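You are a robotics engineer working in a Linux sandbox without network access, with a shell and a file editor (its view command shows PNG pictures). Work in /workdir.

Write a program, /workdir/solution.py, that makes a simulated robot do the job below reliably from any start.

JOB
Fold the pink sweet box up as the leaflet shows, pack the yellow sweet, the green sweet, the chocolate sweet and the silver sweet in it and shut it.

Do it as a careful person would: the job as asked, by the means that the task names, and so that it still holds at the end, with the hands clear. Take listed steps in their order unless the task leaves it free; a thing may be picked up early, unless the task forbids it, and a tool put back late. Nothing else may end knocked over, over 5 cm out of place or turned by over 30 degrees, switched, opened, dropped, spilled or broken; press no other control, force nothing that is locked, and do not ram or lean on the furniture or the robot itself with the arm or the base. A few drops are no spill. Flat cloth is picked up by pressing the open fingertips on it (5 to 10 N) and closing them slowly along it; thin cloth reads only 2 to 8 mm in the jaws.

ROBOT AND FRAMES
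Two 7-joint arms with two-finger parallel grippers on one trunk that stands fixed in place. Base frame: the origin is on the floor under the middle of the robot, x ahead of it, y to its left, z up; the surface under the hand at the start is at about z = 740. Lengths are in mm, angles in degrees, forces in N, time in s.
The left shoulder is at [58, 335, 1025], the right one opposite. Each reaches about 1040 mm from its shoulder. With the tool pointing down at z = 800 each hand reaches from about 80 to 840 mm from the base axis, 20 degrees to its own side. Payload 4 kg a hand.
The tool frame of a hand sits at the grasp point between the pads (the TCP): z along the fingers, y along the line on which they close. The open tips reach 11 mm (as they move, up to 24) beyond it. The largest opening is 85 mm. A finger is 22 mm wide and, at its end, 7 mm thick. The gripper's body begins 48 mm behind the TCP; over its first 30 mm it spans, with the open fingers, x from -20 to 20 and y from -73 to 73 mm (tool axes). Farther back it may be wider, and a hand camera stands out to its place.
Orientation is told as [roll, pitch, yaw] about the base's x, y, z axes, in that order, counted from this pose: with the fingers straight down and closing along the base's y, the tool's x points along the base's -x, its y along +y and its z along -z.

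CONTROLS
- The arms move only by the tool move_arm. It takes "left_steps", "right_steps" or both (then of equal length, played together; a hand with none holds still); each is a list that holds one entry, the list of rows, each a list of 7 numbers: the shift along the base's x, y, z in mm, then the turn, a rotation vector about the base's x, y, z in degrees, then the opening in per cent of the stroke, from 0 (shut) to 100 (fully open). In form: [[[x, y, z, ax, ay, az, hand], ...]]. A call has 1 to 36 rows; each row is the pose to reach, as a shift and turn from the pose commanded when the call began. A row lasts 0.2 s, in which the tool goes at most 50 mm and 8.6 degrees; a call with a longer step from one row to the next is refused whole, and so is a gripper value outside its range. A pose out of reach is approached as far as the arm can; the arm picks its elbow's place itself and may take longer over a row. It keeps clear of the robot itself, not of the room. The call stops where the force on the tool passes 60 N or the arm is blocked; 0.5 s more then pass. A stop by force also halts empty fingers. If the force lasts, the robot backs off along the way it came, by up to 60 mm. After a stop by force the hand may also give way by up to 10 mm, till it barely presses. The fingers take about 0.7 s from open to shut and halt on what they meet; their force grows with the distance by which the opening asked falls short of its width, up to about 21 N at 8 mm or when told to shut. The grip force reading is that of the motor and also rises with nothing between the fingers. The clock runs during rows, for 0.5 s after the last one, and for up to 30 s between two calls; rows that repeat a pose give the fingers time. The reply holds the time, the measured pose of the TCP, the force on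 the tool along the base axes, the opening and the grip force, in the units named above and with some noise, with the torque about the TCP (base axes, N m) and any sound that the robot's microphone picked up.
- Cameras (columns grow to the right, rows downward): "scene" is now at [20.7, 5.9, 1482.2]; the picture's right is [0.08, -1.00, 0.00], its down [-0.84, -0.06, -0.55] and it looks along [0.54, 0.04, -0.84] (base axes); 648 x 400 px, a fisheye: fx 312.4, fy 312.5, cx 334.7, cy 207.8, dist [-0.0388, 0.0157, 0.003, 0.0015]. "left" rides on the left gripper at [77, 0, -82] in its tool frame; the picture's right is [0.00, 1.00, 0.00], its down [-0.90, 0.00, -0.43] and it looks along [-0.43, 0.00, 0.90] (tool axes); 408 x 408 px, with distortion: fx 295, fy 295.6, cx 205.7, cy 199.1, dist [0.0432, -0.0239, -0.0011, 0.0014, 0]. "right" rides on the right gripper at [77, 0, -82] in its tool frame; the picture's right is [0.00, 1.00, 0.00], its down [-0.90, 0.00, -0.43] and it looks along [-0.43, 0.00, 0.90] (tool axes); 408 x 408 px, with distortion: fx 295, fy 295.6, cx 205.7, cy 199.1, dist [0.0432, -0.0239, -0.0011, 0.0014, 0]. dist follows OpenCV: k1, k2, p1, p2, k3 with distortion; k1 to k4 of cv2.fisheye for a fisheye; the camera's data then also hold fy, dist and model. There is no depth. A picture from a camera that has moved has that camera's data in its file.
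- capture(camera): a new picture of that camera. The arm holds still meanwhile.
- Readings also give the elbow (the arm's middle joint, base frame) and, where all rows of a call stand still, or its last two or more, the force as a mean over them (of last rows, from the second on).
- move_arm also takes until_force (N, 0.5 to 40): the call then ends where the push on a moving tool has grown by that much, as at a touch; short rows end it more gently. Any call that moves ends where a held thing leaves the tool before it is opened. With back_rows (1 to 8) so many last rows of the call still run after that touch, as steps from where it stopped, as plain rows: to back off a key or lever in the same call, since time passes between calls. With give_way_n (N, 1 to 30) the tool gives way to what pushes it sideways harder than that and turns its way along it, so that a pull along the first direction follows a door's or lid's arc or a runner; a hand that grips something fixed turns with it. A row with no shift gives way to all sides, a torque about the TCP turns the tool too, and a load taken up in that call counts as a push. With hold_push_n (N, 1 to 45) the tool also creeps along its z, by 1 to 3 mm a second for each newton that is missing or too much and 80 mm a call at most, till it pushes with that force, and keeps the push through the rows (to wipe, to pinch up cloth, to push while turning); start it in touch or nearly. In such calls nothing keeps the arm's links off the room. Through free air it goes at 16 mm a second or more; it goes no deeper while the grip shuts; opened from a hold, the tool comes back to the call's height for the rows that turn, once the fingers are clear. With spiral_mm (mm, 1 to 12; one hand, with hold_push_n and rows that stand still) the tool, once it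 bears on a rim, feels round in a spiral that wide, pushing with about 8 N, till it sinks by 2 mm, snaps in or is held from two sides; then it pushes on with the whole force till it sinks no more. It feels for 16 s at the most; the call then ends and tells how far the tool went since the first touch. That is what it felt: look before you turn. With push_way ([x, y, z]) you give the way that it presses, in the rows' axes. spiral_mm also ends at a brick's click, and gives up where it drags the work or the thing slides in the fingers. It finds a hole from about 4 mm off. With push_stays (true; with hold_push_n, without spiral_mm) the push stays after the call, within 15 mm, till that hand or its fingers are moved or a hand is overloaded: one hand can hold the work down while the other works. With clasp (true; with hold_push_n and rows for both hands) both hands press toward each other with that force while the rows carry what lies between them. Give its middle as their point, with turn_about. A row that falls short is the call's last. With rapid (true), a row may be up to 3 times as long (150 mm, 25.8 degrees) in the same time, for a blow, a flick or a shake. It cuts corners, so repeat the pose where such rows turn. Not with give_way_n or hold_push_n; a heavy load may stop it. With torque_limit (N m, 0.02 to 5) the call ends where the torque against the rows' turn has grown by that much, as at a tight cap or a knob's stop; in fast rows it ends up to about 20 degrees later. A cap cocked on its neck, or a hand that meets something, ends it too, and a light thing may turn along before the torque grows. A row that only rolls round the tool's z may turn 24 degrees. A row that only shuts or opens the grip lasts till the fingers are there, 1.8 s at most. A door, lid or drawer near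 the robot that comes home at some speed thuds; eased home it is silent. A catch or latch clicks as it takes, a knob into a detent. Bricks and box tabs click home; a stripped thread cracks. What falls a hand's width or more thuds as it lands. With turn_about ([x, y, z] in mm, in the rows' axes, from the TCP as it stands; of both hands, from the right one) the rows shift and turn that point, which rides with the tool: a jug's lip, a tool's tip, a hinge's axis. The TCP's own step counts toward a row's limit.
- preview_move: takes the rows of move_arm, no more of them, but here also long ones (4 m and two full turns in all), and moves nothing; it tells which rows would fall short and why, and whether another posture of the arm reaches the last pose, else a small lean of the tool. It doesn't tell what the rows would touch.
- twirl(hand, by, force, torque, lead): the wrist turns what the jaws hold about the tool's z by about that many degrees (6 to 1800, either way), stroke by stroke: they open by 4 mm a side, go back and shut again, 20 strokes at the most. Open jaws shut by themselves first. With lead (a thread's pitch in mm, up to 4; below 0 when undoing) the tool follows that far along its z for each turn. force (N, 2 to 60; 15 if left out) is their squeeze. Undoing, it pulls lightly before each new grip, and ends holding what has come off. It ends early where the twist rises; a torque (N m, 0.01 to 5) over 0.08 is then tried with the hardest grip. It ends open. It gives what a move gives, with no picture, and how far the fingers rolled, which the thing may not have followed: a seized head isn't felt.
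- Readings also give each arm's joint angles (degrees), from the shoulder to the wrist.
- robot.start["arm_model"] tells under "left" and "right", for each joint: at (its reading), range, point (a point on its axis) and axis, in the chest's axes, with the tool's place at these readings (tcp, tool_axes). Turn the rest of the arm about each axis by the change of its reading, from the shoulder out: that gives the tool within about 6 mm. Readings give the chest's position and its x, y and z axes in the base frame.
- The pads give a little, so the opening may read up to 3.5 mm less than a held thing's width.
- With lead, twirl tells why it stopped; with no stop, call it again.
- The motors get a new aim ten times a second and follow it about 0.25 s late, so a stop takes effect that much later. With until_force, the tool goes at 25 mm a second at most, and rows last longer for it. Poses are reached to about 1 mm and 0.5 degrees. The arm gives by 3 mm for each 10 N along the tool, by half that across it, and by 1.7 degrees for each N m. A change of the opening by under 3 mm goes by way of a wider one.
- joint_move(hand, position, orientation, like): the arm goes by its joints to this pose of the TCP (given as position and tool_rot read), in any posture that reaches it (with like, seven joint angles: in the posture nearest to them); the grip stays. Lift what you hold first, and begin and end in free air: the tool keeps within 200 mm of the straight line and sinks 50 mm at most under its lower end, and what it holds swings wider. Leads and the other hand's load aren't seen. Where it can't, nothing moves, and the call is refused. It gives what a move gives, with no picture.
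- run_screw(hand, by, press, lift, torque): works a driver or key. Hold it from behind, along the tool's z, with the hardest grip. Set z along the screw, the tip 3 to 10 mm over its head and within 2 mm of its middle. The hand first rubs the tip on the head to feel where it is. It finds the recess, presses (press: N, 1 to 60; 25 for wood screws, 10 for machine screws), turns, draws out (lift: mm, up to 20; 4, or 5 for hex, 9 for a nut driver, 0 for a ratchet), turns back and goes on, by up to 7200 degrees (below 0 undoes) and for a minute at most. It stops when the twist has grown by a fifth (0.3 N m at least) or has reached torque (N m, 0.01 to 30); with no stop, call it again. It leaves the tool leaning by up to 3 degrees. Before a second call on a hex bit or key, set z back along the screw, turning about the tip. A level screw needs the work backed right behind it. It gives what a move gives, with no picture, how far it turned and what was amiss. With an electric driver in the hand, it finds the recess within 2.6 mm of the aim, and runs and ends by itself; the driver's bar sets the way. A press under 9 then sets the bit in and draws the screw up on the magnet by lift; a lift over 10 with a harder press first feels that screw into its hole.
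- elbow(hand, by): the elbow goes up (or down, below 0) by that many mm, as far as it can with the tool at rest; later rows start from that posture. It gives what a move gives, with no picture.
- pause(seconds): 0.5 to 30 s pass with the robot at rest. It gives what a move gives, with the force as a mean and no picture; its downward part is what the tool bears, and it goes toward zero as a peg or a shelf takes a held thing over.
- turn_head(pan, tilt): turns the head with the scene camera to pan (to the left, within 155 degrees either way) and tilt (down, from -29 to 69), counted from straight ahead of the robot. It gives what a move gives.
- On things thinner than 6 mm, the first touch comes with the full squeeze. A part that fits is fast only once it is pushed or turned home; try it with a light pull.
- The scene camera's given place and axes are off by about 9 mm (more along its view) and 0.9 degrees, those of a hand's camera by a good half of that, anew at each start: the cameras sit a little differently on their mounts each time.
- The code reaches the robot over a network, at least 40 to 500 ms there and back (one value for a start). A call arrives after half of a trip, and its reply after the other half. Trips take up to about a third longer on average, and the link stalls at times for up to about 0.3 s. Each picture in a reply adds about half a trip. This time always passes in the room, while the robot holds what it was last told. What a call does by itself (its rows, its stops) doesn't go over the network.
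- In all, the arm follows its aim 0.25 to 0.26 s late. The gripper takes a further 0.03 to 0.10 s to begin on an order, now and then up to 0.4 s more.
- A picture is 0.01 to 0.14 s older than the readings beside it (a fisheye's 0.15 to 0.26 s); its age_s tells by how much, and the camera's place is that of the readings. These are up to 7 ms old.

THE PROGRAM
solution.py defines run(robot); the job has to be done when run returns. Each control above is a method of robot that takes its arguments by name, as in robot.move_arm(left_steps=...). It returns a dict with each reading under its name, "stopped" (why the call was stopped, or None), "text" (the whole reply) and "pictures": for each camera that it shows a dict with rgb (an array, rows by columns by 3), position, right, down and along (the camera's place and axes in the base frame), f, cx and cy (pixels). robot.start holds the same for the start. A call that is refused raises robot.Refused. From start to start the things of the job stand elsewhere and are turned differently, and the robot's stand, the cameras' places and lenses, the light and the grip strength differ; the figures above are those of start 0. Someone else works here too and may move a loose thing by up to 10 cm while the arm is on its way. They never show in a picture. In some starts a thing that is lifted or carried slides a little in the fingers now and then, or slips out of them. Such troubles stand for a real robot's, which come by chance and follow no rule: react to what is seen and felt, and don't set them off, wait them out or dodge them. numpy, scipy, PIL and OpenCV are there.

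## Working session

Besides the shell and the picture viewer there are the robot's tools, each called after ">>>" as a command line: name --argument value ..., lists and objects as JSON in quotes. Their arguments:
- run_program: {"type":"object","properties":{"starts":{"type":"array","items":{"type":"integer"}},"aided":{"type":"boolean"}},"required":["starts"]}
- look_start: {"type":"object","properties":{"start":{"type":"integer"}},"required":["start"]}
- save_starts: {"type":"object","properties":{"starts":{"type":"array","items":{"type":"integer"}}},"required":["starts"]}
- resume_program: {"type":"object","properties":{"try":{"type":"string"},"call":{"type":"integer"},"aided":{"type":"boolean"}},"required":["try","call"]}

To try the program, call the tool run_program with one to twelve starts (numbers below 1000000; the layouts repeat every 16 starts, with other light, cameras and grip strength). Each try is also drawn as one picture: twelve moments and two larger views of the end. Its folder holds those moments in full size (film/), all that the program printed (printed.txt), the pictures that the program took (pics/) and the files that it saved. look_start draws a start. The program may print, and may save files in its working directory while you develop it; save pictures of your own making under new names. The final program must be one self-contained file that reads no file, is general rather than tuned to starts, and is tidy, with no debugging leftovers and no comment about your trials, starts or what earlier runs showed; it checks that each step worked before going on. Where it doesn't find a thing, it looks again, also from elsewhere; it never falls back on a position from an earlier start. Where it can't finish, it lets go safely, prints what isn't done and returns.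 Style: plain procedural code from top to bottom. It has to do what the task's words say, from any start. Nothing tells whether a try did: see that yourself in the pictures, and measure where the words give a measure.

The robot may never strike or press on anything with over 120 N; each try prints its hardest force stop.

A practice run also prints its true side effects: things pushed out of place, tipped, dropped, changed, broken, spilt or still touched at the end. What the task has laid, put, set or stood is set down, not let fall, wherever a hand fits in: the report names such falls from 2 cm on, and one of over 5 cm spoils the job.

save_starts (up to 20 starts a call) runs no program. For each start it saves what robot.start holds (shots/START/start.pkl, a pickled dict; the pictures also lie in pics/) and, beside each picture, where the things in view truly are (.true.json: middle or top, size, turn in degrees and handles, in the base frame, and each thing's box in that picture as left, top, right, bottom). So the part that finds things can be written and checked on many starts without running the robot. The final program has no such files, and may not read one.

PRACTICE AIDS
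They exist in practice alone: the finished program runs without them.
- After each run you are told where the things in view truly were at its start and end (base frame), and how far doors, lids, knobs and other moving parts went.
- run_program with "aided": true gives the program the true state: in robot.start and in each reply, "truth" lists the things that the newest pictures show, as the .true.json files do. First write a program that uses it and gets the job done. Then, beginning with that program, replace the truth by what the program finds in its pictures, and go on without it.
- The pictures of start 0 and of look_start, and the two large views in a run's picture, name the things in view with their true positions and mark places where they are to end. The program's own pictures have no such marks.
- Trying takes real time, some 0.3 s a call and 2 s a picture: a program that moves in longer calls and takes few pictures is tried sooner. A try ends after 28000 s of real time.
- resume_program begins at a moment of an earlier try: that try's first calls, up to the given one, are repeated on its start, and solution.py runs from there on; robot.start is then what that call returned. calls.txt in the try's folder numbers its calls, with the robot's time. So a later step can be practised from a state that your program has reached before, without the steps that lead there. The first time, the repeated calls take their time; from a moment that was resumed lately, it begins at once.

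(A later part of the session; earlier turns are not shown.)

```bash
cd /workdir; cat build.sh; wc -l src/*.py; cat src/a_head.py src/b_vision.py
```

```text
#!/bin/bash
cd /workdir; cat src/*.py > solution.py; for x in "$@"; do cat src/$x.txt >> solution.py; done; python3 -m py_compile solution.py && wc -l solution.py
  118 src/a_head.py
  254 src/b_vision.py
  267 src/c_move.py
  240 src/d_fold.py
  107 src/e_pack.py
   89 src/f_shut.py
   39 src/z_run.py
 1114 total
"""Fold the pink sweet box, pack the four sweets in it and shut it.

Box frame: the origin is on the table under the middle of the box's base, v points to the
front wall, u to the side away from the robot, z up.  Lengths in mm, angles in degrees.
"""
import cv2
import numpy as np
from scipy.optimize import least_squares
from scipy.spatial.transform import Rotation

TABLE = 740.0
UP = np.array([0.0, 0.0, 1.0])
HANDS = ('left', 'right')
SHOULDERS = {'left': np.array([60, 335, 1025]), 'right': np.array([60, -335, 1025])}
FINGERS_DOWN = np.diag([-1.0, 1.0, -1.0])
HALF_FINGER = 11.8
ENDS = {'near': -1, 'far': 1}

# A shape: outline, the turns that tell it apart, the heights between which it shows its colour
# and the ways to grip it (turn, width).
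SWEETS = {
    'yellow': ([21 * np.array([np.cos(a), np.sin(a)]) for a in np.arange(24) * np.pi / 12], [0], (12, 15),
               [(a, 42) for a in range(0, 180, 15)]),
    'green': ([(-23, 17), (23, 17), (23, -17), (-23, -17)], range(0, 180, 3), (16, 22), [(0, 34), (90, 46)]),
    'chocolate': ([(-20, 20), (20, 20), (20, -20), (-20, -20)], range(0, 90, 3), (18, 22), [(0, 40), (90, 40)]),
    'silver': ([(-22.8, 15.4), (10.3, 15.4), (22.8, -15.4), (-10.3, -15.4)], range(0, 180, 3), (21, 21),
               [(0, 31), (-68, 31)])}
ON_EDGE = ([(-20, 9), (20, 9), (20, -9), (-20, -9)], range(0, 180, 6), (33, 38), [(0, 18), (90, 44)])
SLOTS = {'yellow': (33, -31), 'green': (-33, -30), 'chocolate': (-33, 27), 'silver': (33, 26)}

NOW = {}        # the robot, the box's place (x, y, yaw) and the place chosen for the work
READ = {}       # the newest readings
AIM = {}        # hand: commanded position, rotation and opening
MOUNT = {}      # camera: measured error of its mount (shift, turn) in its own axes
WOOD = {}       # camera: the table's colour in its pictures
FOLDS = {}      # panel: the angle at which it stands
UNSURE = set()  # panels whose angle is known only roughly
PACKED = []     # the sweets that lie in their slots


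class Failed(Exception):
    """A step did not work, also when tried again."""


def cs(angle):
    return np.array([np.cos(np.radians(angle)), np.sin(np.radians(angle))])


def turn(*rotvec):
    return Rotation.from_rotvec(np.array(rotvec, float), degrees=True).as_matrix()


def wrap(angle, period=360):
    return (angle + period / 2) % period - period / 2


def to_world(points, place=None):
    x, y, yaw = NOW['place'] if place is None else place
    return np.asarray(points, float) @ turn(0, 0, yaw).T + [x, y, TABLE]


def to_box(points):
    x, y, yaw = NOW['place']
    return (np.asarray(points, float) - [x, y, TABLE]) @ turn(0, 0, yaw)


# ---------------------------------------------------------------- the box's shape

def both_halves(half):
    return half + [(-u, v) for u, v in reversed(half)]


def along_outline(corners, spacing=5.0):
    corners = np.array(corners, float)
    return np.vstack([np.linspace(a, b, int(np.linalg.norm(b - a) / spacing) + 1, endpoint=False)
                      for a, b in zip(corners, np.roll(corners, -1, axis=0))])


def panel_list():
    """Each panel of the flat blank: name, parent's index, point on its hinge, way out, outline."""
    panels = [
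        ('base', None, (0, 0), (0, 1), both_halves([(91.5, -76.5), (91.5, 76.5)])),
        ('front', 0, (0, 76.5), (0, 1), both_halves([(91.8, 76.5), (91.8, 127.6)])),
        ('top', 1, (0, 127.6), (0, 1), both_halves([(89, 127.6), (89, 134.4)])),
        ('inner', 2, (0, 134.4), (0, 1), both_halves(
            [(89, 134.4), (86, 182.5), (69, 182.5), (66, 185.5), (35, 185.5), (32, 182.5)])),
        ('back', 0, (0, -76.5), (0, -1), both_halves([(91.5, -76.5), (91.5, -127.6)])),
        ('lid', 4, (0, -127.6), (0, -1), both_halves([(87.5, -127.6), (87.5, -271.4)])),
        ('flap', 5, (0, -271.4), (0, -1), both_halves([(82, -271.4), (70.5, -313.6)]))]
    wing = [(87.5, -134), (102, -141), (117, -159), (128.8, -181), (128.8, -247), (87.5, -263.5)]
    ear = [(94, 73.2), (140.7, 73.2), (140.7, 112), (131, 131.5), (94, 131.5)]
    for end, s in ENDS.items():
        side = len(panels)
        panels.append((end + ' side', 0, (s * 91.5, 0), (s, 0),
                       [(s * 91.5, -73.2), (s * 142.6, -73.2), (s * 142.6, 73.2), (s * 91.5, 73.2)]))
        panels.append((end + ' front ear', side, (0, 73.2), (0, 1), [(s * u, v) for u, v in ear]))
        panels.append((end + ' back ear', side, (0, -73.2), (0, -1), [(s * u, -v) for u, v in ear]))
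        panels.append((end + ' wing', 5, (s * 87.5, 0), (s, 0), [(s * u, v) for u, v in wing]))
    return [(*panel[:4], along_outline(panel[4])) for panel in panels]


PANELS = panel_list()


def box_faces(folds):
    """Name and outline, in the box frame, of both faces of every panel at these fold angles."""
    frames, faces = [], []
    for name, parent, hinge, way, outline in PANELS:
        rot, shift = (np.eye(3), np.zeros(3)) if parent is None else frames[parent]
        hinge = np.array([*hinge, 1.0])
        fold = turn(*np.cross([*way, 0], UP) * folds.get(name, 0))
        rot, shift = rot @ fold, shift + rot @ (hinge - fold @ hinge)
        frames.append((rot, shift))
        for z in (0.0, 2.0):
            faces.append((name, np.c_[outline, np.full(len(outline), z)] @ rot.T + shift))
    return faces


# ---------------------------------------------------------------- pictures

def look(camera):
    """A new picture, with its colours told as differences from the table's wood."""
    view = dict(NOW['robot'].capture(camera=camera)['pictures'][camera], camera=camera)
    logs = np.log(cv2.GaussianBlur(view['rgb'].astype(np.float32), (0, 0), 0.7) + 4)
    colour = np.dstack([logs[..., 0] - logs[..., 1], logs[..., 2] - logs[..., 1], logs[..., 1]])
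    red, blue, light = colour.transpose(2, 0, 1)
    brown = (red > 0.05) & (red < 0.6) & (blue < -0.18) & (blue > -0.7) & (light > 3.5)
    if brown.mean() > 0.1 or camera not in WOOD:
        WOOD[camera] = np.median(colour[brown], axis=0)
    view['colour'] = colour - WOOD[camera]
    red, blue, light = view['colour'].transpose(2, 0, 1)
    view['wood'] = (abs(red) < 0.15) & (blue < 0.17) & (blue > -0.3) & (light > -1.3)
    view['pink'] = (red > -0.07) & (red < 0.33) & (blue > 0.23) & (light > -1.0)
    view['blobs'] = cv2.connectedComponents(view['pink'].astype(np.uint8))[1]
    return view


def project(view, points, mount=None):
    """Pixels of points that are given in the base frame."""
    mount = MOUNT.get(view['camera'], np.zeros(6)) if mount is None else mount
    axes = np.array([view['right'], view['down'], view['along']])
    seen = ((np.asarray(points, float) - view['position']) @ axes.T - mount[:3]) @ turn(*mount[3:])
    x, y, z = np.moveaxis(seen, -1, 0)
    k = view['dist']
    if view['model'] == 'fisheye':
        radius = np.hypot(x, y) + 1e-9
        t = np.arctan2(radius, z)
        scale = t * (1 + k[0] * t ** 2 + k[1] * t ** 4 + k[2] * t ** 6 + k[3] * t ** 8) / radius
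        a, b = x * scale, y * scale
    else:
        x, y = x / np.maximum(z, 5), y / np.maximum(z, 5)
        r2 = np.minimum(x * x + y * y, 1.2)
        scale = 1 + k[0] * r2 + k[1] * r2 ** 2 + k[4] * r2 ** 3
        a = x * scale + 2 * k[2] * x * y + k[3] * (r2 + 2 * x * x)
        b = y * scale + 2 * k[3] * x * y + k[2] * (r2 + 2 * y * y)
    return np.stack([view['f'] * a + view['cx'], view['fy'] * b + view['cy']], axis=-1)


def sample(image, pixels, outside=0):
    pixels = np.clip(pixels, -1e4, 1e4).astype(np.float32)
    return cv2.remap(image.astype(np.float32), pixels[..., 0], pixels[..., 1], cv2.INTER_LINEAR,
                     borderValue=(outside,) * 3)


def grid(xs, ys, z):
    x, y = np.meshgrid(xs, ys, indexing='ij')
    return np.dstack([x, y, np.full(x.shape, float(z))])


def silhouette(view, outlines):
    mask = np.zeros(view['wood'].shape, np.uint8)
    for pixels in outlines:
        cv2.fillPoly(mask, [np.clip(pixels * 8, -1e5, 1e5).round().astype(np.int32)], 1, shift=3)
    return mask


def edge_matches(view, faces, place, reach):
    """Points of the box's silhouette, the card-to-wood edge seen near each, and its normal."""
    outlines = [project(view, to_world(points, place)) for _, points in faces]
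    mask = silhouette(view, outlines)
    sure = [i for i, (name, _) in enumerate(faces) if name not in UNSURE]
    rough = silhouette(view, [p for i, p in enumerate(outlines) if i not in sure])
    points = np.vstack([faces[i][1] for i in sure])
    pixels = np.vstack([outlines[i] for i in sure])
    before, after = (np.vstack([np.roll(outlines[i], k, axis=0) for i in sure]) for k in (1, -1))
    normal = (after - before)[:, ::-1] * [1, -1]
    normal /= np.linalg.norm(normal, axis=1, keepdims=True) + 1e-9
    straight = abs(((pixels - before) * normal).sum(1)) < 0.1 * np.linalg.norm(pixels - before, axis=1)
    covered = sample(mask, pixels[:, None] + normal[:, None] * [[-2.0], [2.0]], 1) > 0.5
    normal[covered[:, 1]] *= -1
    steps = np.arange(-reach - 6, reach + 7)
    lines = pixels[:, None] + normal[:, None] * steps[:, None]
    pink, wood, blue = (sample(im, lines) for im in (view['pink'], view['wood'], view['colour'][..., 1]))
    usable = straight & (covered[:, 0] != covered[:, 1]) & (sample(rough, lines).max(1) == 0)
    matches = []
    for i in np.flatnonzero(usable):
        starts = 6 + np.flatnonzero((wood[i, 6:-6] >= 0.5) & (wood[i, 5:-7] < 0.5))
        starts = [j for j in starts if wood[i, j + 1:j + 5].min() > 0.5 and pink[i, j - 6:j].sum() > 1.5]
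        if starts:
            j = min(starts, key=lambda j: abs(steps[j]))
            inside, outside = blue[i, j - 4:j - 2].mean(), blue[i, j + 2:j + 4].mean()
            if inside - outside > 0.15:
                share = np.clip((blue[i, j - 2:j + 2] - outside) / (inside - outside), 0, 1)
                edge = pixels[i] + normal[i] * (steps[j] - 2.5 + share.sum())
                matches.append([*points[i], *edge, *normal[i]])
    return np.array(matches).reshape(-1, 7)


def fit_box(views, place, reaches=(12, 6, 4), calibrate=False):
    """The box's place that best explains its edges, and how many edge points agree with it.

    With calibrate, the errors of the cameras' mounts are measured along with it.
    """
    faces = box_faces(FOLDS)
    cameras = sorted({view['camera'] for view in views}) if calibrate else []
    values = np.concatenate([place] + [MOUNT.get(camera, np.zeros(6)) for camera in cameras])
    prior = np.r_[place, np.zeros(6 * len(cameras))]
    spread = np.r_[10, 10, 3, [6, 6, 6, 0.7, 0.7, 0.7] * len(cameras)]

    def misses(values, matches):
        mounts = dict(zip(cameras, values[3:].reshape(-1, 6)))
        parts = [(values - prior) / spread]
        for view, m in zip(views, matches):
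            pixels = project(view, to_world(m[:, :3], values[:3]), mounts.get(view['camera']))
            parts.append(((pixels - m[:, 3:5]) * m[:, 5:]).sum(1))
        return np.concatenate(parts)

    for reach in reaches:
        matches = [edge_matches(view, faces, values[:3], reach if view['camera'] in HANDS else reach // 3 + 2)
                   for view in views]
        result = least_squares(misses, values, args=(matches,), loss='soft_l1', x_scale=spread)
        values = result.x
        MOUNT.update(zip(cameras, values[3:].reshape(-1, 6)))
    return values[:3], int((abs(result.fun[len(values):]) < 2).sum())


def mismatch(views, place, folds):
    """Share of the box's area in these pictures that contradicts this place and these folds."""
    faces = box_faces(folds)
    wrong = area = 0
    for view in views:
        mask = silhouette(view, [project(view, to_world(points, place)) for _, points in faces]) > 0
        touched = np.bincount(view['blobs'][mask], minlength=view['blobs'].max() + 1) > 0
        pink = view['pink'] & touched[view['blobs']]
        wrong += (mask & view['wood']).sum() + (pink & ~mask).sum()
        area += (mask & (view['wood'] | pink)).sum()
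    return (wrong + 1) / (area + 1)


def measure_fold(views, name, angles):
    """The one of these angles at which the pictures show this panel; it is kept in FOLDS."""
    FOLDS[name] = float(min(angles, key=lambda a: mismatch(views, NOW['place'], {**FOLDS, name: a})))
    return FOLDS[name]


def search_box(view, yaws):
    """The box's rough place from the scene picture alone, or None."""
    ground = grid(np.arange(100, 1000, 5), np.arange(-900, 700, 5), TABLE)
    pink = sample(view['pink'] & (view['colour'][..., 2] > -0.3), project(view, ground)) > 0.5
    pink = cv2.morphologyEx(pink.astype(np.uint8), cv2.MORPH_OPEN, np.ones((5, 5), np.uint8))
    count, blobs, stats, _ = cv2.connectedComponentsWithStats(pink)
    if count < 2 or stats[1:, 4].max() < 300:
        return None
    middle = ground[blobs == 1 + stats[1:, 4].argmax()].mean(axis=0)
    points = np.vstack([p for _, p in box_faces(FOLDS)[::2]])[::6]
    vote = cv2.GaussianBlur(view['pink'].astype(np.float32) - view['wood'], (0, 0), 2)
    shifts = grid(np.arange(-100, 101, 10), np.arange(-100, 101, 10), 0).reshape(-1, 1, 3)
    guesses = []
    for yaw in yaws:
        turned = points @ turn(0, 0, yaw).T
        origins = shifts + middle - turned.mean(axis=0) * [1, 1, 0]
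        scores = sample(vote, project(view, origins + turned)).mean(axis=1)
        guesses.append((scores.max(), *origins[scores.argmax(), 0, :2], yaw))
    best = max(guesses)
    rival = max((g for g in guesses if abs(wrap(g[3] - best[3])) > 90), default=best)
    places = [fit_box([view], np.array(g[1:]), (24, 12, 6))[0] for g in {best, rival}]
    place = min(places, key=lambda place: mismatch([view], place, FOLDS))
    return place if mismatch([view], place, FOLDS) < 0.3 else None


def working_place(view):
    """A place for the box that both arms reach well and that has free table around it."""
    xs, ys = np.arange(0, 1100, 5), np.arange(-900, 700, 5)
    blank = silhouette(view, [project(view, to_world(points)) for _, points in box_faces(FOLDS)])
    free = view['wood'] | (cv2.dilate(blank, np.ones((5, 5), np.uint8)) > 0)
    free = (sample(free, project(view, grid(xs, ys, TABLE))) > 0.5).astype(np.uint8)
    free = cv2.morphologyEx(free, cv2.MORPH_CLOSE, np.ones((3, 3), np.uint8))
    room = 5 * (cv2.distanceTransform(free, cv2.DIST_L2, 5) - cv2.distanceTransform(1 - free, cv2.DIST_L2, 5))
    needed = along_outline([(-168, -260), (-168, 130), (-95, 215), (95, 215), (150, 130), (195, 40),
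                            (195, -260), (60, -350), (-60, -350)], 15)
    origins = grid(np.arange(300, 700, 5), np.arange(-300, 50, 5), 0).reshape(-1, 3)[:, :2]
    cells = (origins[:, None] + needed - [xs[0], ys[0]]) / 5
    clear = np.minimum(sample(room, cells[..., ::-1]), 16)
    reach = np.linalg.norm(origins[:, None] + [[140, 80], [30, -35]] - SHOULDERS['left'][:2], axis=2).max(axis=1)
    score = (clear.min(axis=1) + clear.mean(axis=1) - 0.01 * np.maximum(reach - 660, 0) ** 2
             - 0.1 * np.linalg.norm(origins - [480, -170], axis=1))
    return np.r_[origins[score.argmax()], 0.0]


def sweet_pixels(view, colour):
    red, blue, light = view['colour'].transpose(2, 0, 1)
    warm = red + blue / 2
    return {'yellow': (blue < -0.3) & (red > -0.25) & (light > -0.5),
            'green': (red < -0.28) & (blue < 0.05) & (light > -0.5),
            'chocolate': (warm > 0.07) & (blue > 0.04) & (blue < 0.31) & (red + blue < 0.42) & (abs(light + 0.8) < 0.6),
            'silver': (red < -0.1) & (blue > 0.18) & (light > 0.1),
            'cream': (warm < -0.06) & (red > -0.28) & (abs(blue - 0.05) < 0.17) & (light > -0.1),
            'grey': (red < -0.14) & (blue > 0.22) & (light > -0.5)}[colour]


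def match_shape(view, pixels, shape, middle, radius, taken):
    """How well (0 to 1), where (x, y) and at which turn these pixels show a shape near middle."""
    outline, yaws, (low, high), _ = shape
    cell = max(1, radius / 130)
    steps = np.arange(-radius, radius, cell)
    ground = grid(middle[0] + steps, middle[1] + steps, TABLE + high)
    seen = project(view, ground)
    image = sample(pixels, seen)
    free = cv2.blur(sample(sweet_pixels(view, 'grey'), seen), (int(150 / cell),) * 2) < (0.1 if radius > 200 else 0.3)
    for spot in taken:
        free &= np.linalg.norm(ground[..., :2] - spot[:2], axis=2) > 24
    to_camera = view['position'] - [*middle[:2], TABLE + low]
    half = int(48 / cell)
    best = (0.0, np.array(middle[:2]), 0)
    for yaw in yaws:
        top = np.array(outline) @ turn(0, 0, yaw)[:2, :2].T
        corners = np.vstack([top, top + (high - low) * to_camera[:2] / to_camera[2]])[:, ::-1] / cell + half
        inside = np.zeros((2 * half + 1,) * 2, np.uint8)
        cv2.fillConvexPoly(inside, cv2.convexHull((corners * 8).round().astype(np.int32)), 1, shift=3)
        around = (cv2.distanceTransform(1 - inside, cv2.DIST_L2, 5) < 9 / cell) & (inside == 0)
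        score = free * cv2.filter2D(image, -1, inside / inside.sum() - around / around.sum())
        peak = np.unravel_index(score.argmax(), score.shape)
        if score[peak] > best[0]:
            best = (float(score[peak]), ground[peak][:2], yaw)
    return best


def match_sweet(view, name, middle, radius):
    """Score, place, turn and shape of a sweet: the right way up, else upside down or on its edge."""
    taken = [to_world([*SLOTS[other], 0]) for other in PACKED if other != name]
    own = sweet_pixels(view, name)
    under = sweet_pixels(view, 'cream') if name in ('chocolate', 'silver') else own
    best = (*match_shape(view, own, SWEETS[name], middle, radius, taken), SWEETS[name])
    if best[0] < 0.7:
        for pixels, shape in ((under, SWEETS[name]), (np.maximum(0.5 * own, under), ON_EDGE)):
            score, spot, yaw = match_shape(view, pixels, shape, middle, radius, taken)
            if score - 0.1 > best[0]:
                best = (score - 0.1, spot, yaw, shape)
    return best


def best_grip(view, name, spot, yaw, shape, failed):
    """Bearing of the hand, width of the sweet and spare opening for the grip with the most room."""
    walls = np.vstack([along_outline(both_halves([(u, -v), (u, v)]), 3) for u, v in ((89, 67), (93, 78))])
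    things = [NOW['place'][:2] + walls @ turn(0, 0, NOW['place'][2])[:2, :2].T]
    for other in SWEETS.keys() - {name}:
        score, place, turned, (outline, *_) = match_sweet(view, other, spot, 130)
        if score > 0.45 and np.linalg.norm(place - spot) > 15:
            things.append(place + along_outline(outline, 3) @ turn(0, 0, turned)[:2, :2].T)
    things = np.vstack(things) - spot

    def merit(grip):
        bearing, width, spare = grip
        x, y = abs(things @ turn(0, 0, bearing)[:2, :2]).T
        room = np.maximum(x - HALF_FINGER, y - (width + spare) / 2 - 7).min()
        failures = sum(abs(wrap(bearing - other, 180)) < 25 for other in failed)
        return min(room, 4) + min(room, 0) + spare / 6 - abs(bearing - 80) / 60 - width / 8 - 1.5 * failures

    return max(((45 + wrap(yaw + a - 45, 180), width, spare) for a, width in shape[3] for spare in (8, 12, 16, 22)),
               key=merit)
```

```bash
cd /workdir; cat src/c_move.py src/d_fold.py
```

```text
# ---------------------------------------------------------------- moving the hands

def measured(hand):
    angles = Rotation.from_euler('xyz', READ[hand + '_tool_rot'], degrees=True)
    return np.array(READ[hand + '_position'], float), angles.as_matrix() @ FINGERS_DOWN


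def resync(hand):
    AIM[hand] = (*measured(hand), AIM[hand][2])


def tip_length(opening):
    return 24 - 13 * (opening / 100) ** 2


def tip(hand):
    """Where the middle of the fingertips is, in the box frame."""
    position, rot = measured(hand)
    return to_box(position + rot[:, 2] * tip_length(AIM[hand][2]))


def force(hand):
    return np.array(READ[hand + '_wrist_force']) @ turn(0, 0, NOW['place'][2])


def world_pose(point, camera, opening=0, tilt=np.eye(3)):
    """Fingertips down at a point of the base frame, the hand's camera toward this bearing."""
    rot = tilt @ turn(0, 0, camera + 180) @ FINGERS_DOWN
    return np.asarray(point, float) - rot[:, 2] * tip_length(opening), rot, opening


def pose(u, v, z, camera, lean=0, opening=0, lean_u=0):
    """Fingertips at a point of the box frame, the hand leaning toward +v and toward +u."""
    tilt = turn(0, 0, NOW['place'][2]) @ turn(-lean, lean_u, 0)
    return world_pose(to_world([u, v, z]), camera, opening, tilt)


def least_lean(hand, goal, most):
    """The least lean at which the pose goal(lean) keeps the wrist far enough from its shoulder."""
    for lean in range(most):
        position, rot, _ = goal(lean)
        if np.linalg.norm(position - 280 * rot[:, 2] - SHOULDERS[hand]) > 262:
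            return lean
    return most


def shifted(hand, du=0, dv=0, dz=0):
    position, rot, opening = AIM[hand]
    return position + turn(0, 0, NOW['place'][2]) @ [du, dv, dz], rot, opening


def compliance(hand):
    """How far the tool gives for each newton (mm/N), from the arm's posture."""
    model = NOW['robot'].start['arm_model'][hand]
    position, tool = measured(hand)
    rot, shift = np.array(READ['chest axes']).T, np.array(READ['chest position'])
    levers = []
    for point, axis, zero, angle in zip(model['point'], model['axis'], model['at'],
                                        READ[hand + '_joint angles']):
        point, axis = rot @ point + shift, rot @ axis
        levers.append(np.cross(axis, position - point))
        swing = turn(*axis * (angle - zero))
        rot, shift = swing @ rot, swing @ (shift - point) + point
    levers = np.array(levers)
    joints = np.diag([1.1e-6] * 4 + [1.8e-6] * 3)
    return levers.T @ joints @ levers + 0.18 * np.outer(tool[:, 2], tool[:, 2]) + 0.12 * np.eye(3)


def pushing(hand, goal, push):
    """The pose to command so that the hand, held up at goal, pushes with this force (box frame)."""
    return goal[0] + compliance(hand) @ turn(0, 0, NOW['place'][2]) @ push, goal[1], goal[2]


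def turn_between(a, b):
    return Rotation.from_matrix(b[1] @ a[1].T).as_rotvec(degrees=True)


def rows_between(start, goal, step):
    """Poses for each hand that lead from start to goal in steps that a row can take."""
    count = int(np.ceil(max(max(1, np.linalg.norm(goal[h][0] - start[h][0]) / step,
                                np.linalg.norm(turn_between(start[h], goal[h])) / 8) for h in goal)))
    return [{h: (start[h][0] + (goal[h][0] - start[h][0]) * share,
                 turn(*turn_between(start[h], goal[h]) * share) @ start[h][1], goal[h][2]) for h in goal}
            for share in np.arange(1, count + 1) / count]


def move(step=45, hold=0, left=None, right=None, **options):
    """Lead the hands through a pose or a list of poses; True if a touch ended the move early."""
    paths = {hand: path if isinstance(path, list) else [path]
             for hand, path in zip(HANDS, (left, right)) if path is not None}
    rows = [AIM]
    for i in range(max(map(len, paths.values()))):
        rows += rows_between(rows[-1], {hand: path[min(i, len(path) - 1)] for hand, path in paths.items()}, step)
    rows = rows[1:] + rows[-1:] * hold
    for _ in range(12):
        far = any(np.linalg.norm(turn_between(AIM[h], row[h])) > 165 for row in rows[:36] for h in paths)
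        batch = rows[:20 if far else 36]
        steps = {h + '_steps': [[[float(x) for x in (*(row[h][0] - AIM[h][0]),
                                                     *turn_between(AIM[h], row[h]), row[h][2])]
                                 for row in batch]] for h in paths}
        READ.update(NOW['robot'].move_arm(**steps, **options))
        AIM.update(batch[-1])
        done = len(batch)
        for hand in paths:
            if hand + ' hand out of reach' in READ['text']:
                if np.linalg.norm(measured(hand)[0] - AIM[hand][0]) > 3:
                    resync(hand)
        if READ['stopped']:
            for hand in paths:
                resync(hand)
            if 'left the tool' in READ['text'] and not NOW.get('carrying'):
                done = int(READ['text'].split('stopped in row ')[1].split()[0])
            elif 'until_force' in options:
                return True
            else:
                raise Failed('a move was stopped (%s)' % READ['stopped'])
        if done >= len(rows):
            return False
        rows = rows_between(AIM, rows[done], 45) + rows[done + 1:]
    raise Failed('a move did not get to its end')


def go(hand, path, step=45, hold=0, **options):
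    return move(step, hold, **{hand: path}, **options)


def go_by_joints(hand, goal, like=None):
    """Move in free air to an absolute pose, which also makes AIM exact again."""
    angles = Rotation.from_matrix(goal[1] @ FINGERS_DOWN).as_euler('xyz', degrees=True)
    READ.update(NOW['robot'].joint_move(
        hand=hand, position=[float(x) for x in goal[0]], orientation=[float(a) for a in angles],
        like=like or [float(a) for a in READ[hand + '_joint angles']]))
    AIM[hand] = (goal[0], goal[1], AIM[hand][2])


def press_down(hand, newtons, height):
    """Lower the shut fingers onto the card and leave them pressing; False if it isn't at this height."""
    touched = go(hand, shifted(hand, dz=height - 6 - tip(hand)[2]), 4, until_force=3)
    if not touched or abs(tip(hand)[2] - height) > 6:
        return False
    way = compliance(hand) @ -UP
    way /= np.linalg.norm(way)
    go(hand, AIM[hand], hold=7, hold_push_n=float(-newtons * way[2]), push_stays=True,
       push_way=[float(x) for x in way])
    return True


def lift_off(hand, height=90):
    """Take the pressure off without dragging the card, and draw the hand back to this height."""
    position, rot, opening = AIM[hand]
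    unloaded = position + compliance(hand) @ READ[hand + '_wrist_force']
    go(hand, [(unloaded, rot, opening), (unloaded + 12 * UP, rot, opening)], 8, hold=1)
    resync(hand)
    go(hand, (AIM[hand][0] + rot[:, 2] / rot[2, 2] * max(1, height - tip(hand)[2]), rot, opening))
    go_by_joints(hand, AIM[hand])


# ---------------------------------------------------------------- finding the box and laying it right

def park(opening=0):
    move(left=world_pose([400, 230, 1020], 90, opening), right=world_pose([400, -430, 1020], -90, opening))


def get_ready():
    """Bring both hands into postures from which they can turn freely over the table."""
    NOW['robot'].turn_head(pan=-8, tilt=55)
    move(left=(np.array([420.0, 200, 1050]), *AIM['left'][1:]),
         right=(np.array([420.0, -250, 1050]), *AIM['right'][1:]))
    go_by_joints('left', world_pose([420, 200, 1030], 90), [-30, 30, -20, 90, 10, 70, -90])
    go_by_joints('right', world_pose([420, -300, 1030], -90), [30, 30, -20, 90, 10, 70, -130])


def survey():
    """Find the flat blank, measure the cameras' mounts on it and choose the working place."""
    for pan in (-8, -30, 15, -8):
        NOW['robot'].turn_head(pan=pan, tilt=55)
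        park(100)
        MOUNT.clear()
        views = [look('scene')]
        place = search_box(views[0], range(-180, 180, 6))
        if place is None:
            continue
        middle = to_world([0, -60, 0], place)
        for height, left, right in ((220, 90, -90), (180, 0, 0), (90, 80, -90)):
            move(left=world_pose(middle + [0, 140, height], left, 100),
                 right=world_pose(middle + [0, -140, height], right, 100))
            views += [look('left'), look('right')]
        place = fit_box(views[:5], place, (36, 16), calibrate=True)[0]
        place = fit_box(views, place, (10, 5, 4), calibrate=True)[0]
        if max(mismatch([view], place, FOLDS) for view in views) < 0.15:
            NOW['place'] = place
            NOW['home'] = working_place(views[0])
            return
    raise Failed('the flat box was not found')


def locate(*cameras):
    """Look where the box is now; gives the pictures and how far it lies from where it was."""
    views = [look(camera) for camera in ('scene', *cameras)]
    before = NOW['place']
    place = fit_box(views, before)[0]
    if mismatch(views[:1], place, FOLDS) > 0.12:
        guess = search_box(views[0], before[2] + np.arange(-60, 61, 6))
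        if guess is not None:
            place = min(place, fit_box(views, guess)[0], key=lambda p: mismatch(views, p, FOLDS))
    if mismatch(views, place, FOLDS) > 0.35:
        raise Failed('the box is not to be seen as it should be')
    NOW['place'] = place
    return views, distance(place, before)


def inspect(hand, name, angles):
    """Look at which of these angles a panel stands, and whether the held box has crept."""
    views = [look('scene'), look(hand)]
    UNSURE.add(name)
    measure_fold(views, name, angles)
    NOW['place'] = fit_box(views, NOW['place'])[0]
    return measure_fold(views, name, angles)


def distance(place, other):
    return np.linalg.norm(place[:2] - other[:2]) + 2.5 * abs(wrap(place[2] - other[2]))


def slide_blank():
    """Slide the flat blank to the working place between two fingertips in corners of its outline."""
    corners = {'left': ([-95, 143.3], [-1, 1], 90), 'right': ([121.5, -143.3], [1, -0.5], -90)}
    for _ in range(6):
        start, home = NOW['place'], NOW['home']
        if distance(start, home) < 12:
            return
        change = np.r_[home[:2] - start[:2], np.clip(wrap(home[2] - start[2]), -45, 45)]

        def in_corners(*stops):
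            return {hand: [world_pose(to_world([*np.add(corner, np.multiply(way, out)), z], start + share * change),
                                      camera + start[2] + share * change[2]) for out, z, share in stops]
                    for hand, (corner, way, camera) in corners.items()}

        move(**in_corners((10, 130, 0)))
        if locate(*HANDS)[1] > 8:
            continue
        move(**in_corners((8, 12, 0)))
        move(3, hold=1, **in_corners((8, -1.5, 0), (-1, -1.5, 0)))
        move(10, hold=2, **in_corners(*[(-1, -1.5, share) for share in np.linspace(0, 1, 13)[1:]]))
        move(4, **in_corners((7, -1, 1), (7, 10, 1)))
        move(**in_corners((7, 130, 1)))
        NOW['place'] = start + change
        locate(*HANDS)
    raise Failed('the box could not be slid to a free place')


def hold_box(hand, spot, lean, newtons, other):
    """Press the box on the table at a spot (u, v, z), the other hand waiting at its pose other."""
    camera = 90 if hand == 'left' else -90
    free = HANDS[hand == 'left']
    for _ in range(4):
        move(**{hand: pose(*spot[:2], 100, camera, lean), free: pose(*other)})
        if locate(hand)[1] > 8:
            continue
        height = spot[2] + HALF_FINGER * abs(cs(lean)[1])
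        go(hand, pose(*spot[:2], height + 10, camera, lean), 30)
        if press_down(hand, newtons, height) and locate(*HANDS)[1] < 8:
            return
        lift_off(hand)
    raise Failed('the box could not be held down')


# ---------------------------------------------------------------- folding

def straight(length):
    """Where the edge of a plain panel is (outward, up) at a fold angle, less a way back along it."""
    return lambda angle, back=0: (length - back) * cs(angle)


def hooked(angle, back=0):
    """The same for the wall top and the inner wall, which share the bend and lift the front wall a little."""
    front = min(8, angle / 4) * np.clip((160 - angle) / 60, 0, 1)
    inner = min(angle / 2, max(14, angle - 150))
    return 51.1 * (cs(front) - [1, 0]) + 6.8 * cs(front + angle - inner) + (48.1 - back) * cs(front + angle)


def meet_edge(hand, hinge, way, length, camera, push, lean=0):
    """Slide the shut fingers along the table till they push on a panel's edge.

    Gives a function for the pose at which the fingers' side is at (outward, up) from the
    hinge and pushes with the given force.
    """
    out = np.r_[way, 0.0]

    def at(x, z, fx=0, fz=0):
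        point = np.r_[hinge, z + 6 * abs(cs(lean)[1])] + out * (x + HALF_FINGER)
        return pushing(hand, pose(*point, camera, lean), fx * out + fz * UP)

    go(hand, at(length + 10, 10), 25)
    go(hand, [at(length + 10, 0, 0, -5), at(length + 1, 0, -3, -5), at(length, 0, -push, -5),
              at(length, 0, -push, -2)], 3, hold=3)
    for i in range(3):
        felt, found = force(hand), (tip(hand)[:2] - hinge) @ way - HALF_FINGER
        if (felt @ out > push - 2 and felt[2] < 3.5) or found < length - 6 or i == 2:
            break
        go(hand, pushing(hand, AIM[hand], (felt @ out - push) * out + (felt[2] - 1.5) * UP), hold=3)
    lag = (to_box(AIM[hand][0]) - to_box(at(found, 0, -felt @ out)[0])) @ out
    offset = found - length if abs(found - length) < 6 else 0
    return lambda x, z, fx=0, fz=0: at(x + offset + lag * min(1, abs(fx) / 6), z, fx, fz)


def lifting_arc(at, shape, top, push):
    """Poses that raise an edge by friction while the fingers keep pushing on it."""
    poses = []
    for angle in np.r_[1.5, 4, 8:top + 1:5.5]:
        (c, s), rub = cs(angle), min(3, angle / 5)
        poses.append(at(*shape(angle), -push * c - rub * s, -0.6 * push * s + rub * c))
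    return poses


def crease(hand, name, hinge, way, length, camera, end, squeeze, shape=None, lean=0):
    """Raise a flat panel and bend it over to the angle end, from which it springs back part of the way."""
    shape = shape or straight(length)
    rest = 0.6 * end - 8

    def behind(angle, load=3):
        c, s = cs(angle)
        if angle <= 90:
            x, z = shape(angle)
            return at(x + 1, max(2, z - 13), -load - 7 * c * c, 1.5 * c)
        x, z = shape(angle, 10)
        return at(x + s, z + 1 - c, -load * s, load * c)

    for _ in range(4):
        at = meet_edge(hand, hinge, way, length, camera, 12, lean)
        go(hand, lifting_arc(at, shape, 47, 12), hold=1)
        again = [at(length - 2, length * 0.6), at(length + 6, length * 0.4), at(length + 6, 3), at(length + 6, 2)]
        go(hand, again + [behind(a) for a in (8, 8, 8, *range(14, min(110, end) + 1, 6))], 15, hold=1)
        go(hand, [behind(a, 3 + (squeeze - 3) * max(0, a - 140) / max(1, end - 140))
                  for a in (*range(117, end, 7), end)], hold=5)
        go(hand, [behind(a, 0) for a in range(end, 90, -14)] + [at(14, length - 8), at(25, length + 25), at(50, 100)])
        if inspect(hand, name, np.linspace(rest, 0, 4)) == rest:
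            return
    raise Failed('the %s could not be folded' % name)


def fold_side(end, hand, v):
    ears = (end + ' front ear', end + ' back ear')
    FOLDS.update(dict.fromkeys(ears, -37))
    UNSURE.update(ears)
    crease(hand, end + ' side', (ENDS[end] * 91.5, v), (ENDS[end], 0), 51, 0, 162, 24)


def fold_sides():
    """Fold both sides up; the right hand is left holding the box."""
    hold_box('left', (0, 40, 2), 30, 35, (150, -50, 100, 0))
    fold_side('far', 'right', -30)
    go('right', [pose(100, -120, 120, 0), pose(0, -150, 120, -90)])
    lift_off('left')
    go('left', pose(-60, 140, 110, 45))
    hold_box('right', (0, -30, 2), -30, 35, (-150, 60, 100, 0))
    fold_side('near', 'left', 40)
    go('left', [pose(-110, 110, 110, 0), pose(-60, 150, 110, 90)])


def turn_ear(hand, end, wall):
    """Sweep an ear of a standing side round its upright crease, well into the box."""
    su, sv = ENDS[end], 1 if wall == 'front' else -1

    def behind(angle, z=15):
        c, s = cs(angle)
        along, normal = np.array([-su * s, sv * c]), np.array([su * c, sv * s])
        u, v = [su * 92, sv * 73.2] + 40 * along + normal * (10 * abs(c) + 11 * abs(s))
        lean = least_lean(hand, lambda a: pose(u, v, 15, 90 * sv, lean_u=a), 15)
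        return pose(u, v, z, 90 * sv, lean_u=lean)

    for _ in range(3):
        go(hand, [behind(-66, 80), behind(-66)], 30)
        go(hand, [behind(a) for a in (*range(-50, 150, 12), 150)], hold=2)
        go(hand, [behind(a) for a in (*range(150, 60, -15), 55)] + [behind(55, 110)])
        if inspect(hand, '%s %s ear' % (end, wall), (81, -37)) > 0:
            return
    raise Failed('the %s %s ear could not be turned in' % (end, wall))


def fork(v, z, width, lean):
    """Open fingers astride the front wall, the outer pad's end at (v, z)."""
    c, s = cs(lean)
    return pose(0, v - width / 2 * c, z + width / 2 * s, 0, lean, float(np.clip(width / 0.85, 0, 100)))


def lift_front_wall():
    """Bend the front wall up far enough for a finger to get under it."""
    for _ in range(3):
        go('left', [pose(0, 175, 90, 90), pose(0, 170, 20, 90)])
        at = meet_edge('left', (0, 76.5), (0, 1), 52, 90, 10)
        go('left', lifting_arc(at, straight(52), 54, 10), hold=1)
        go('left', [at(50, 31), at(60, 21)], 15)
        go('left', pose(0, 170, 90, 90))
        if inspect('left', 'front', (22, 0)) > 0:
            return
    raise Failed('the front wall could not be raised')


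def roll_front_wall(start):
    """Raise the front wall from the angle start with one finger and turn the inner wall down with the other."""
    def under_wall(angle):
        if angle < 60:
            return [77.5, 1] + 51.1 * cs(angle) - 15 * cs(60)
        return [77.5, 1] + 36 * cs(angle)

    def over_inner_wall(angle):
        c, s = cs(angle)
        v, z = [69.7 - s, 52 + c] - np.interp(angle, [0, 60], [37, 43]) * cs(angle)
        lean = np.interp(angle, [-20, 0, 60], [30, 25, 0])
        width = (77.5 - v) / cs(lean)[0]
        return pushing('left', fork(77.5, z - width * cs(lean)[1], width, lean), [0, -2, -4 * c])

    v, z = under_wall(start)
    go('left', [fork(v + 30, 95, 85, 30), fork(v + 25, 45, 85, 30), fork(v + 8, z + 1.5, 85, 30)], 25)
    go('left', [pushing('left', fork(*under_wall(a), 85, 30), [0, -4, 0]) for a in range(start, 91, 5)], hold=1)
    go('left', [over_inner_wall(a) for a in range(-20, 66, 5)], 8, hold=1)


def pinch_front_wall():
    """Pinch the inner wall at its lower edge and draw it up a little, till its tabs get to their slots."""
    for low in (11, 10, 9):
        if READ['left_gripper_width'] > 40:
            return
        go('left', fork(77.5, low, 28, 0), 8, hold=2)
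        go('left', shifted('left', dz=np.clip(low - tip('left')[2], -6, 2)), hold=1)
        for v, rise in ((69, 0), (71, 3), (72, 6), (73, 9), (74, 11)):
            go('left', pose(0, v, low + rise, 0), hold=3)
            if READ['left_gripper_width'] < 11:
                go('left', pose(0, 73, 14, 0), hold=1)
                return


def fold_front():
    locate('left')
    for end in ENDS:
        turn_ear('left', end, 'front')
    go('left', pose(0, 200, 80, 90))
    crease('left', 'top', (0, 127.6), (0, 1), 54.9, 90, 145, 4, hooked)
    lift_front_wall()
    FOLDS.update({'near side': 90, 'far side': 90, 'near front ear': 90, 'far front ear': 90})
    for start in (18, 40, 40):
        roll_front_wall(start)
        pinch_front_wall()
        opening = min(100, READ['left_gripper_width'] / 0.85 + 35)
        go('left', (*shifted('left', dz=1)[:2], opening), hold=2)
        go('left', [shifted('left', dz=80), pose(0, 130, 120, 90)])
        FOLDS.update(top=87, inner=93)
        if inspect('left', 'front', (90, 70, 50, 25)) == 90:
            break
    else:
        raise Failed('the front wall did not lock')
    go('left', pose(0, 73, 65, 90))
    go('left', pose(0, 73, 47, 90), 3, hold=2)
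    go('left', pose(0, 73, 110, 90))
    UNSURE.intersection_update({'near back ear', 'far back ear'})
    lift_off('right')


def fold_back_ears():
    hold_box('left', (0, 0, 2), 20, 35, (0, -150, 100, -90))
    for end in ENDS:
        turn_ear('right', end, 'back')
    go('right', pose(60, -240, 100, -90))
    lift_off('left', 110)


def crease_lid():
    """Crease the wings square.  The flap keeps some spring: that is what holds the lid shut."""
    hold_box('left', (0, -150, 2), 25, 35, (140, -250, 100, 0))
    for end, s in (('far', 1), ('near', -1)):
        lean = -least_lean('right', lambda a: pose(s * 148, -225, 3, 0, -a), 36)
        go('right', [pose(s * 50, -280, 100, 0, lean), pose(s * 146, -235, 80, 0, lean)])
        crease('right', end + ' wing', (s * 87.5, -225), (s, 0), 40, 0, 168, 12, lean=lean)
    go('right', [pose(-50, -330, 90, 0), pose(0, -340, 50, -90)])
    crease('right', 'flap', (0, -271.4), (0, -1), 42.2, -90, 98, 3)
    lift_off('left', 110)


def way_back(angle):
    """Direction (v, z) of a panel of the back that has been turned up by this angle in all."""
    return cs(angle) * [-1, 1]


def raise_back_wall():
    """Swing the back wall and the lid up by the near wing; they settle leaning back."""
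    def on_wing(angle, opening, out=0):
        v, z = [-76.5, 1] + 137 * way_back(angle) + 10 * way_back(angle + 90) + out * way_back(angle + 60)
        return (*pose(-87, v, z, -90, angle - 30)[:2], opening)

    UNSURE.add('lid')
    for _ in range(3):
        hold_box('left', (45, -15, 2), 25, 25, (0, -340, 150, -90))
        start = FOLDS.get('back', 0)
        go('right', [on_wing(start, 35, 90), on_wing(start, 35)], 25)
        go('right', on_wing(start, 0), hold=1)
        go('right', [on_wing(a, 0) for a in np.arange(75, start, -3)[::-1]], hold=2)
        go('right', [on_wing(a, 0) for a in range(70, 34, -5)], hold=1)
        go('right', on_wing(35, 35), hold=1)
        go('right', on_wing(35, 35, 90), 25)
        go('right', pose(0, -400, 250, -90))
        lift_off('left', 110)
        if inspect('right', 'back', range(0, 50, 4)) > 18:
            return
    raise Failed('the back wall could not be raised')
```

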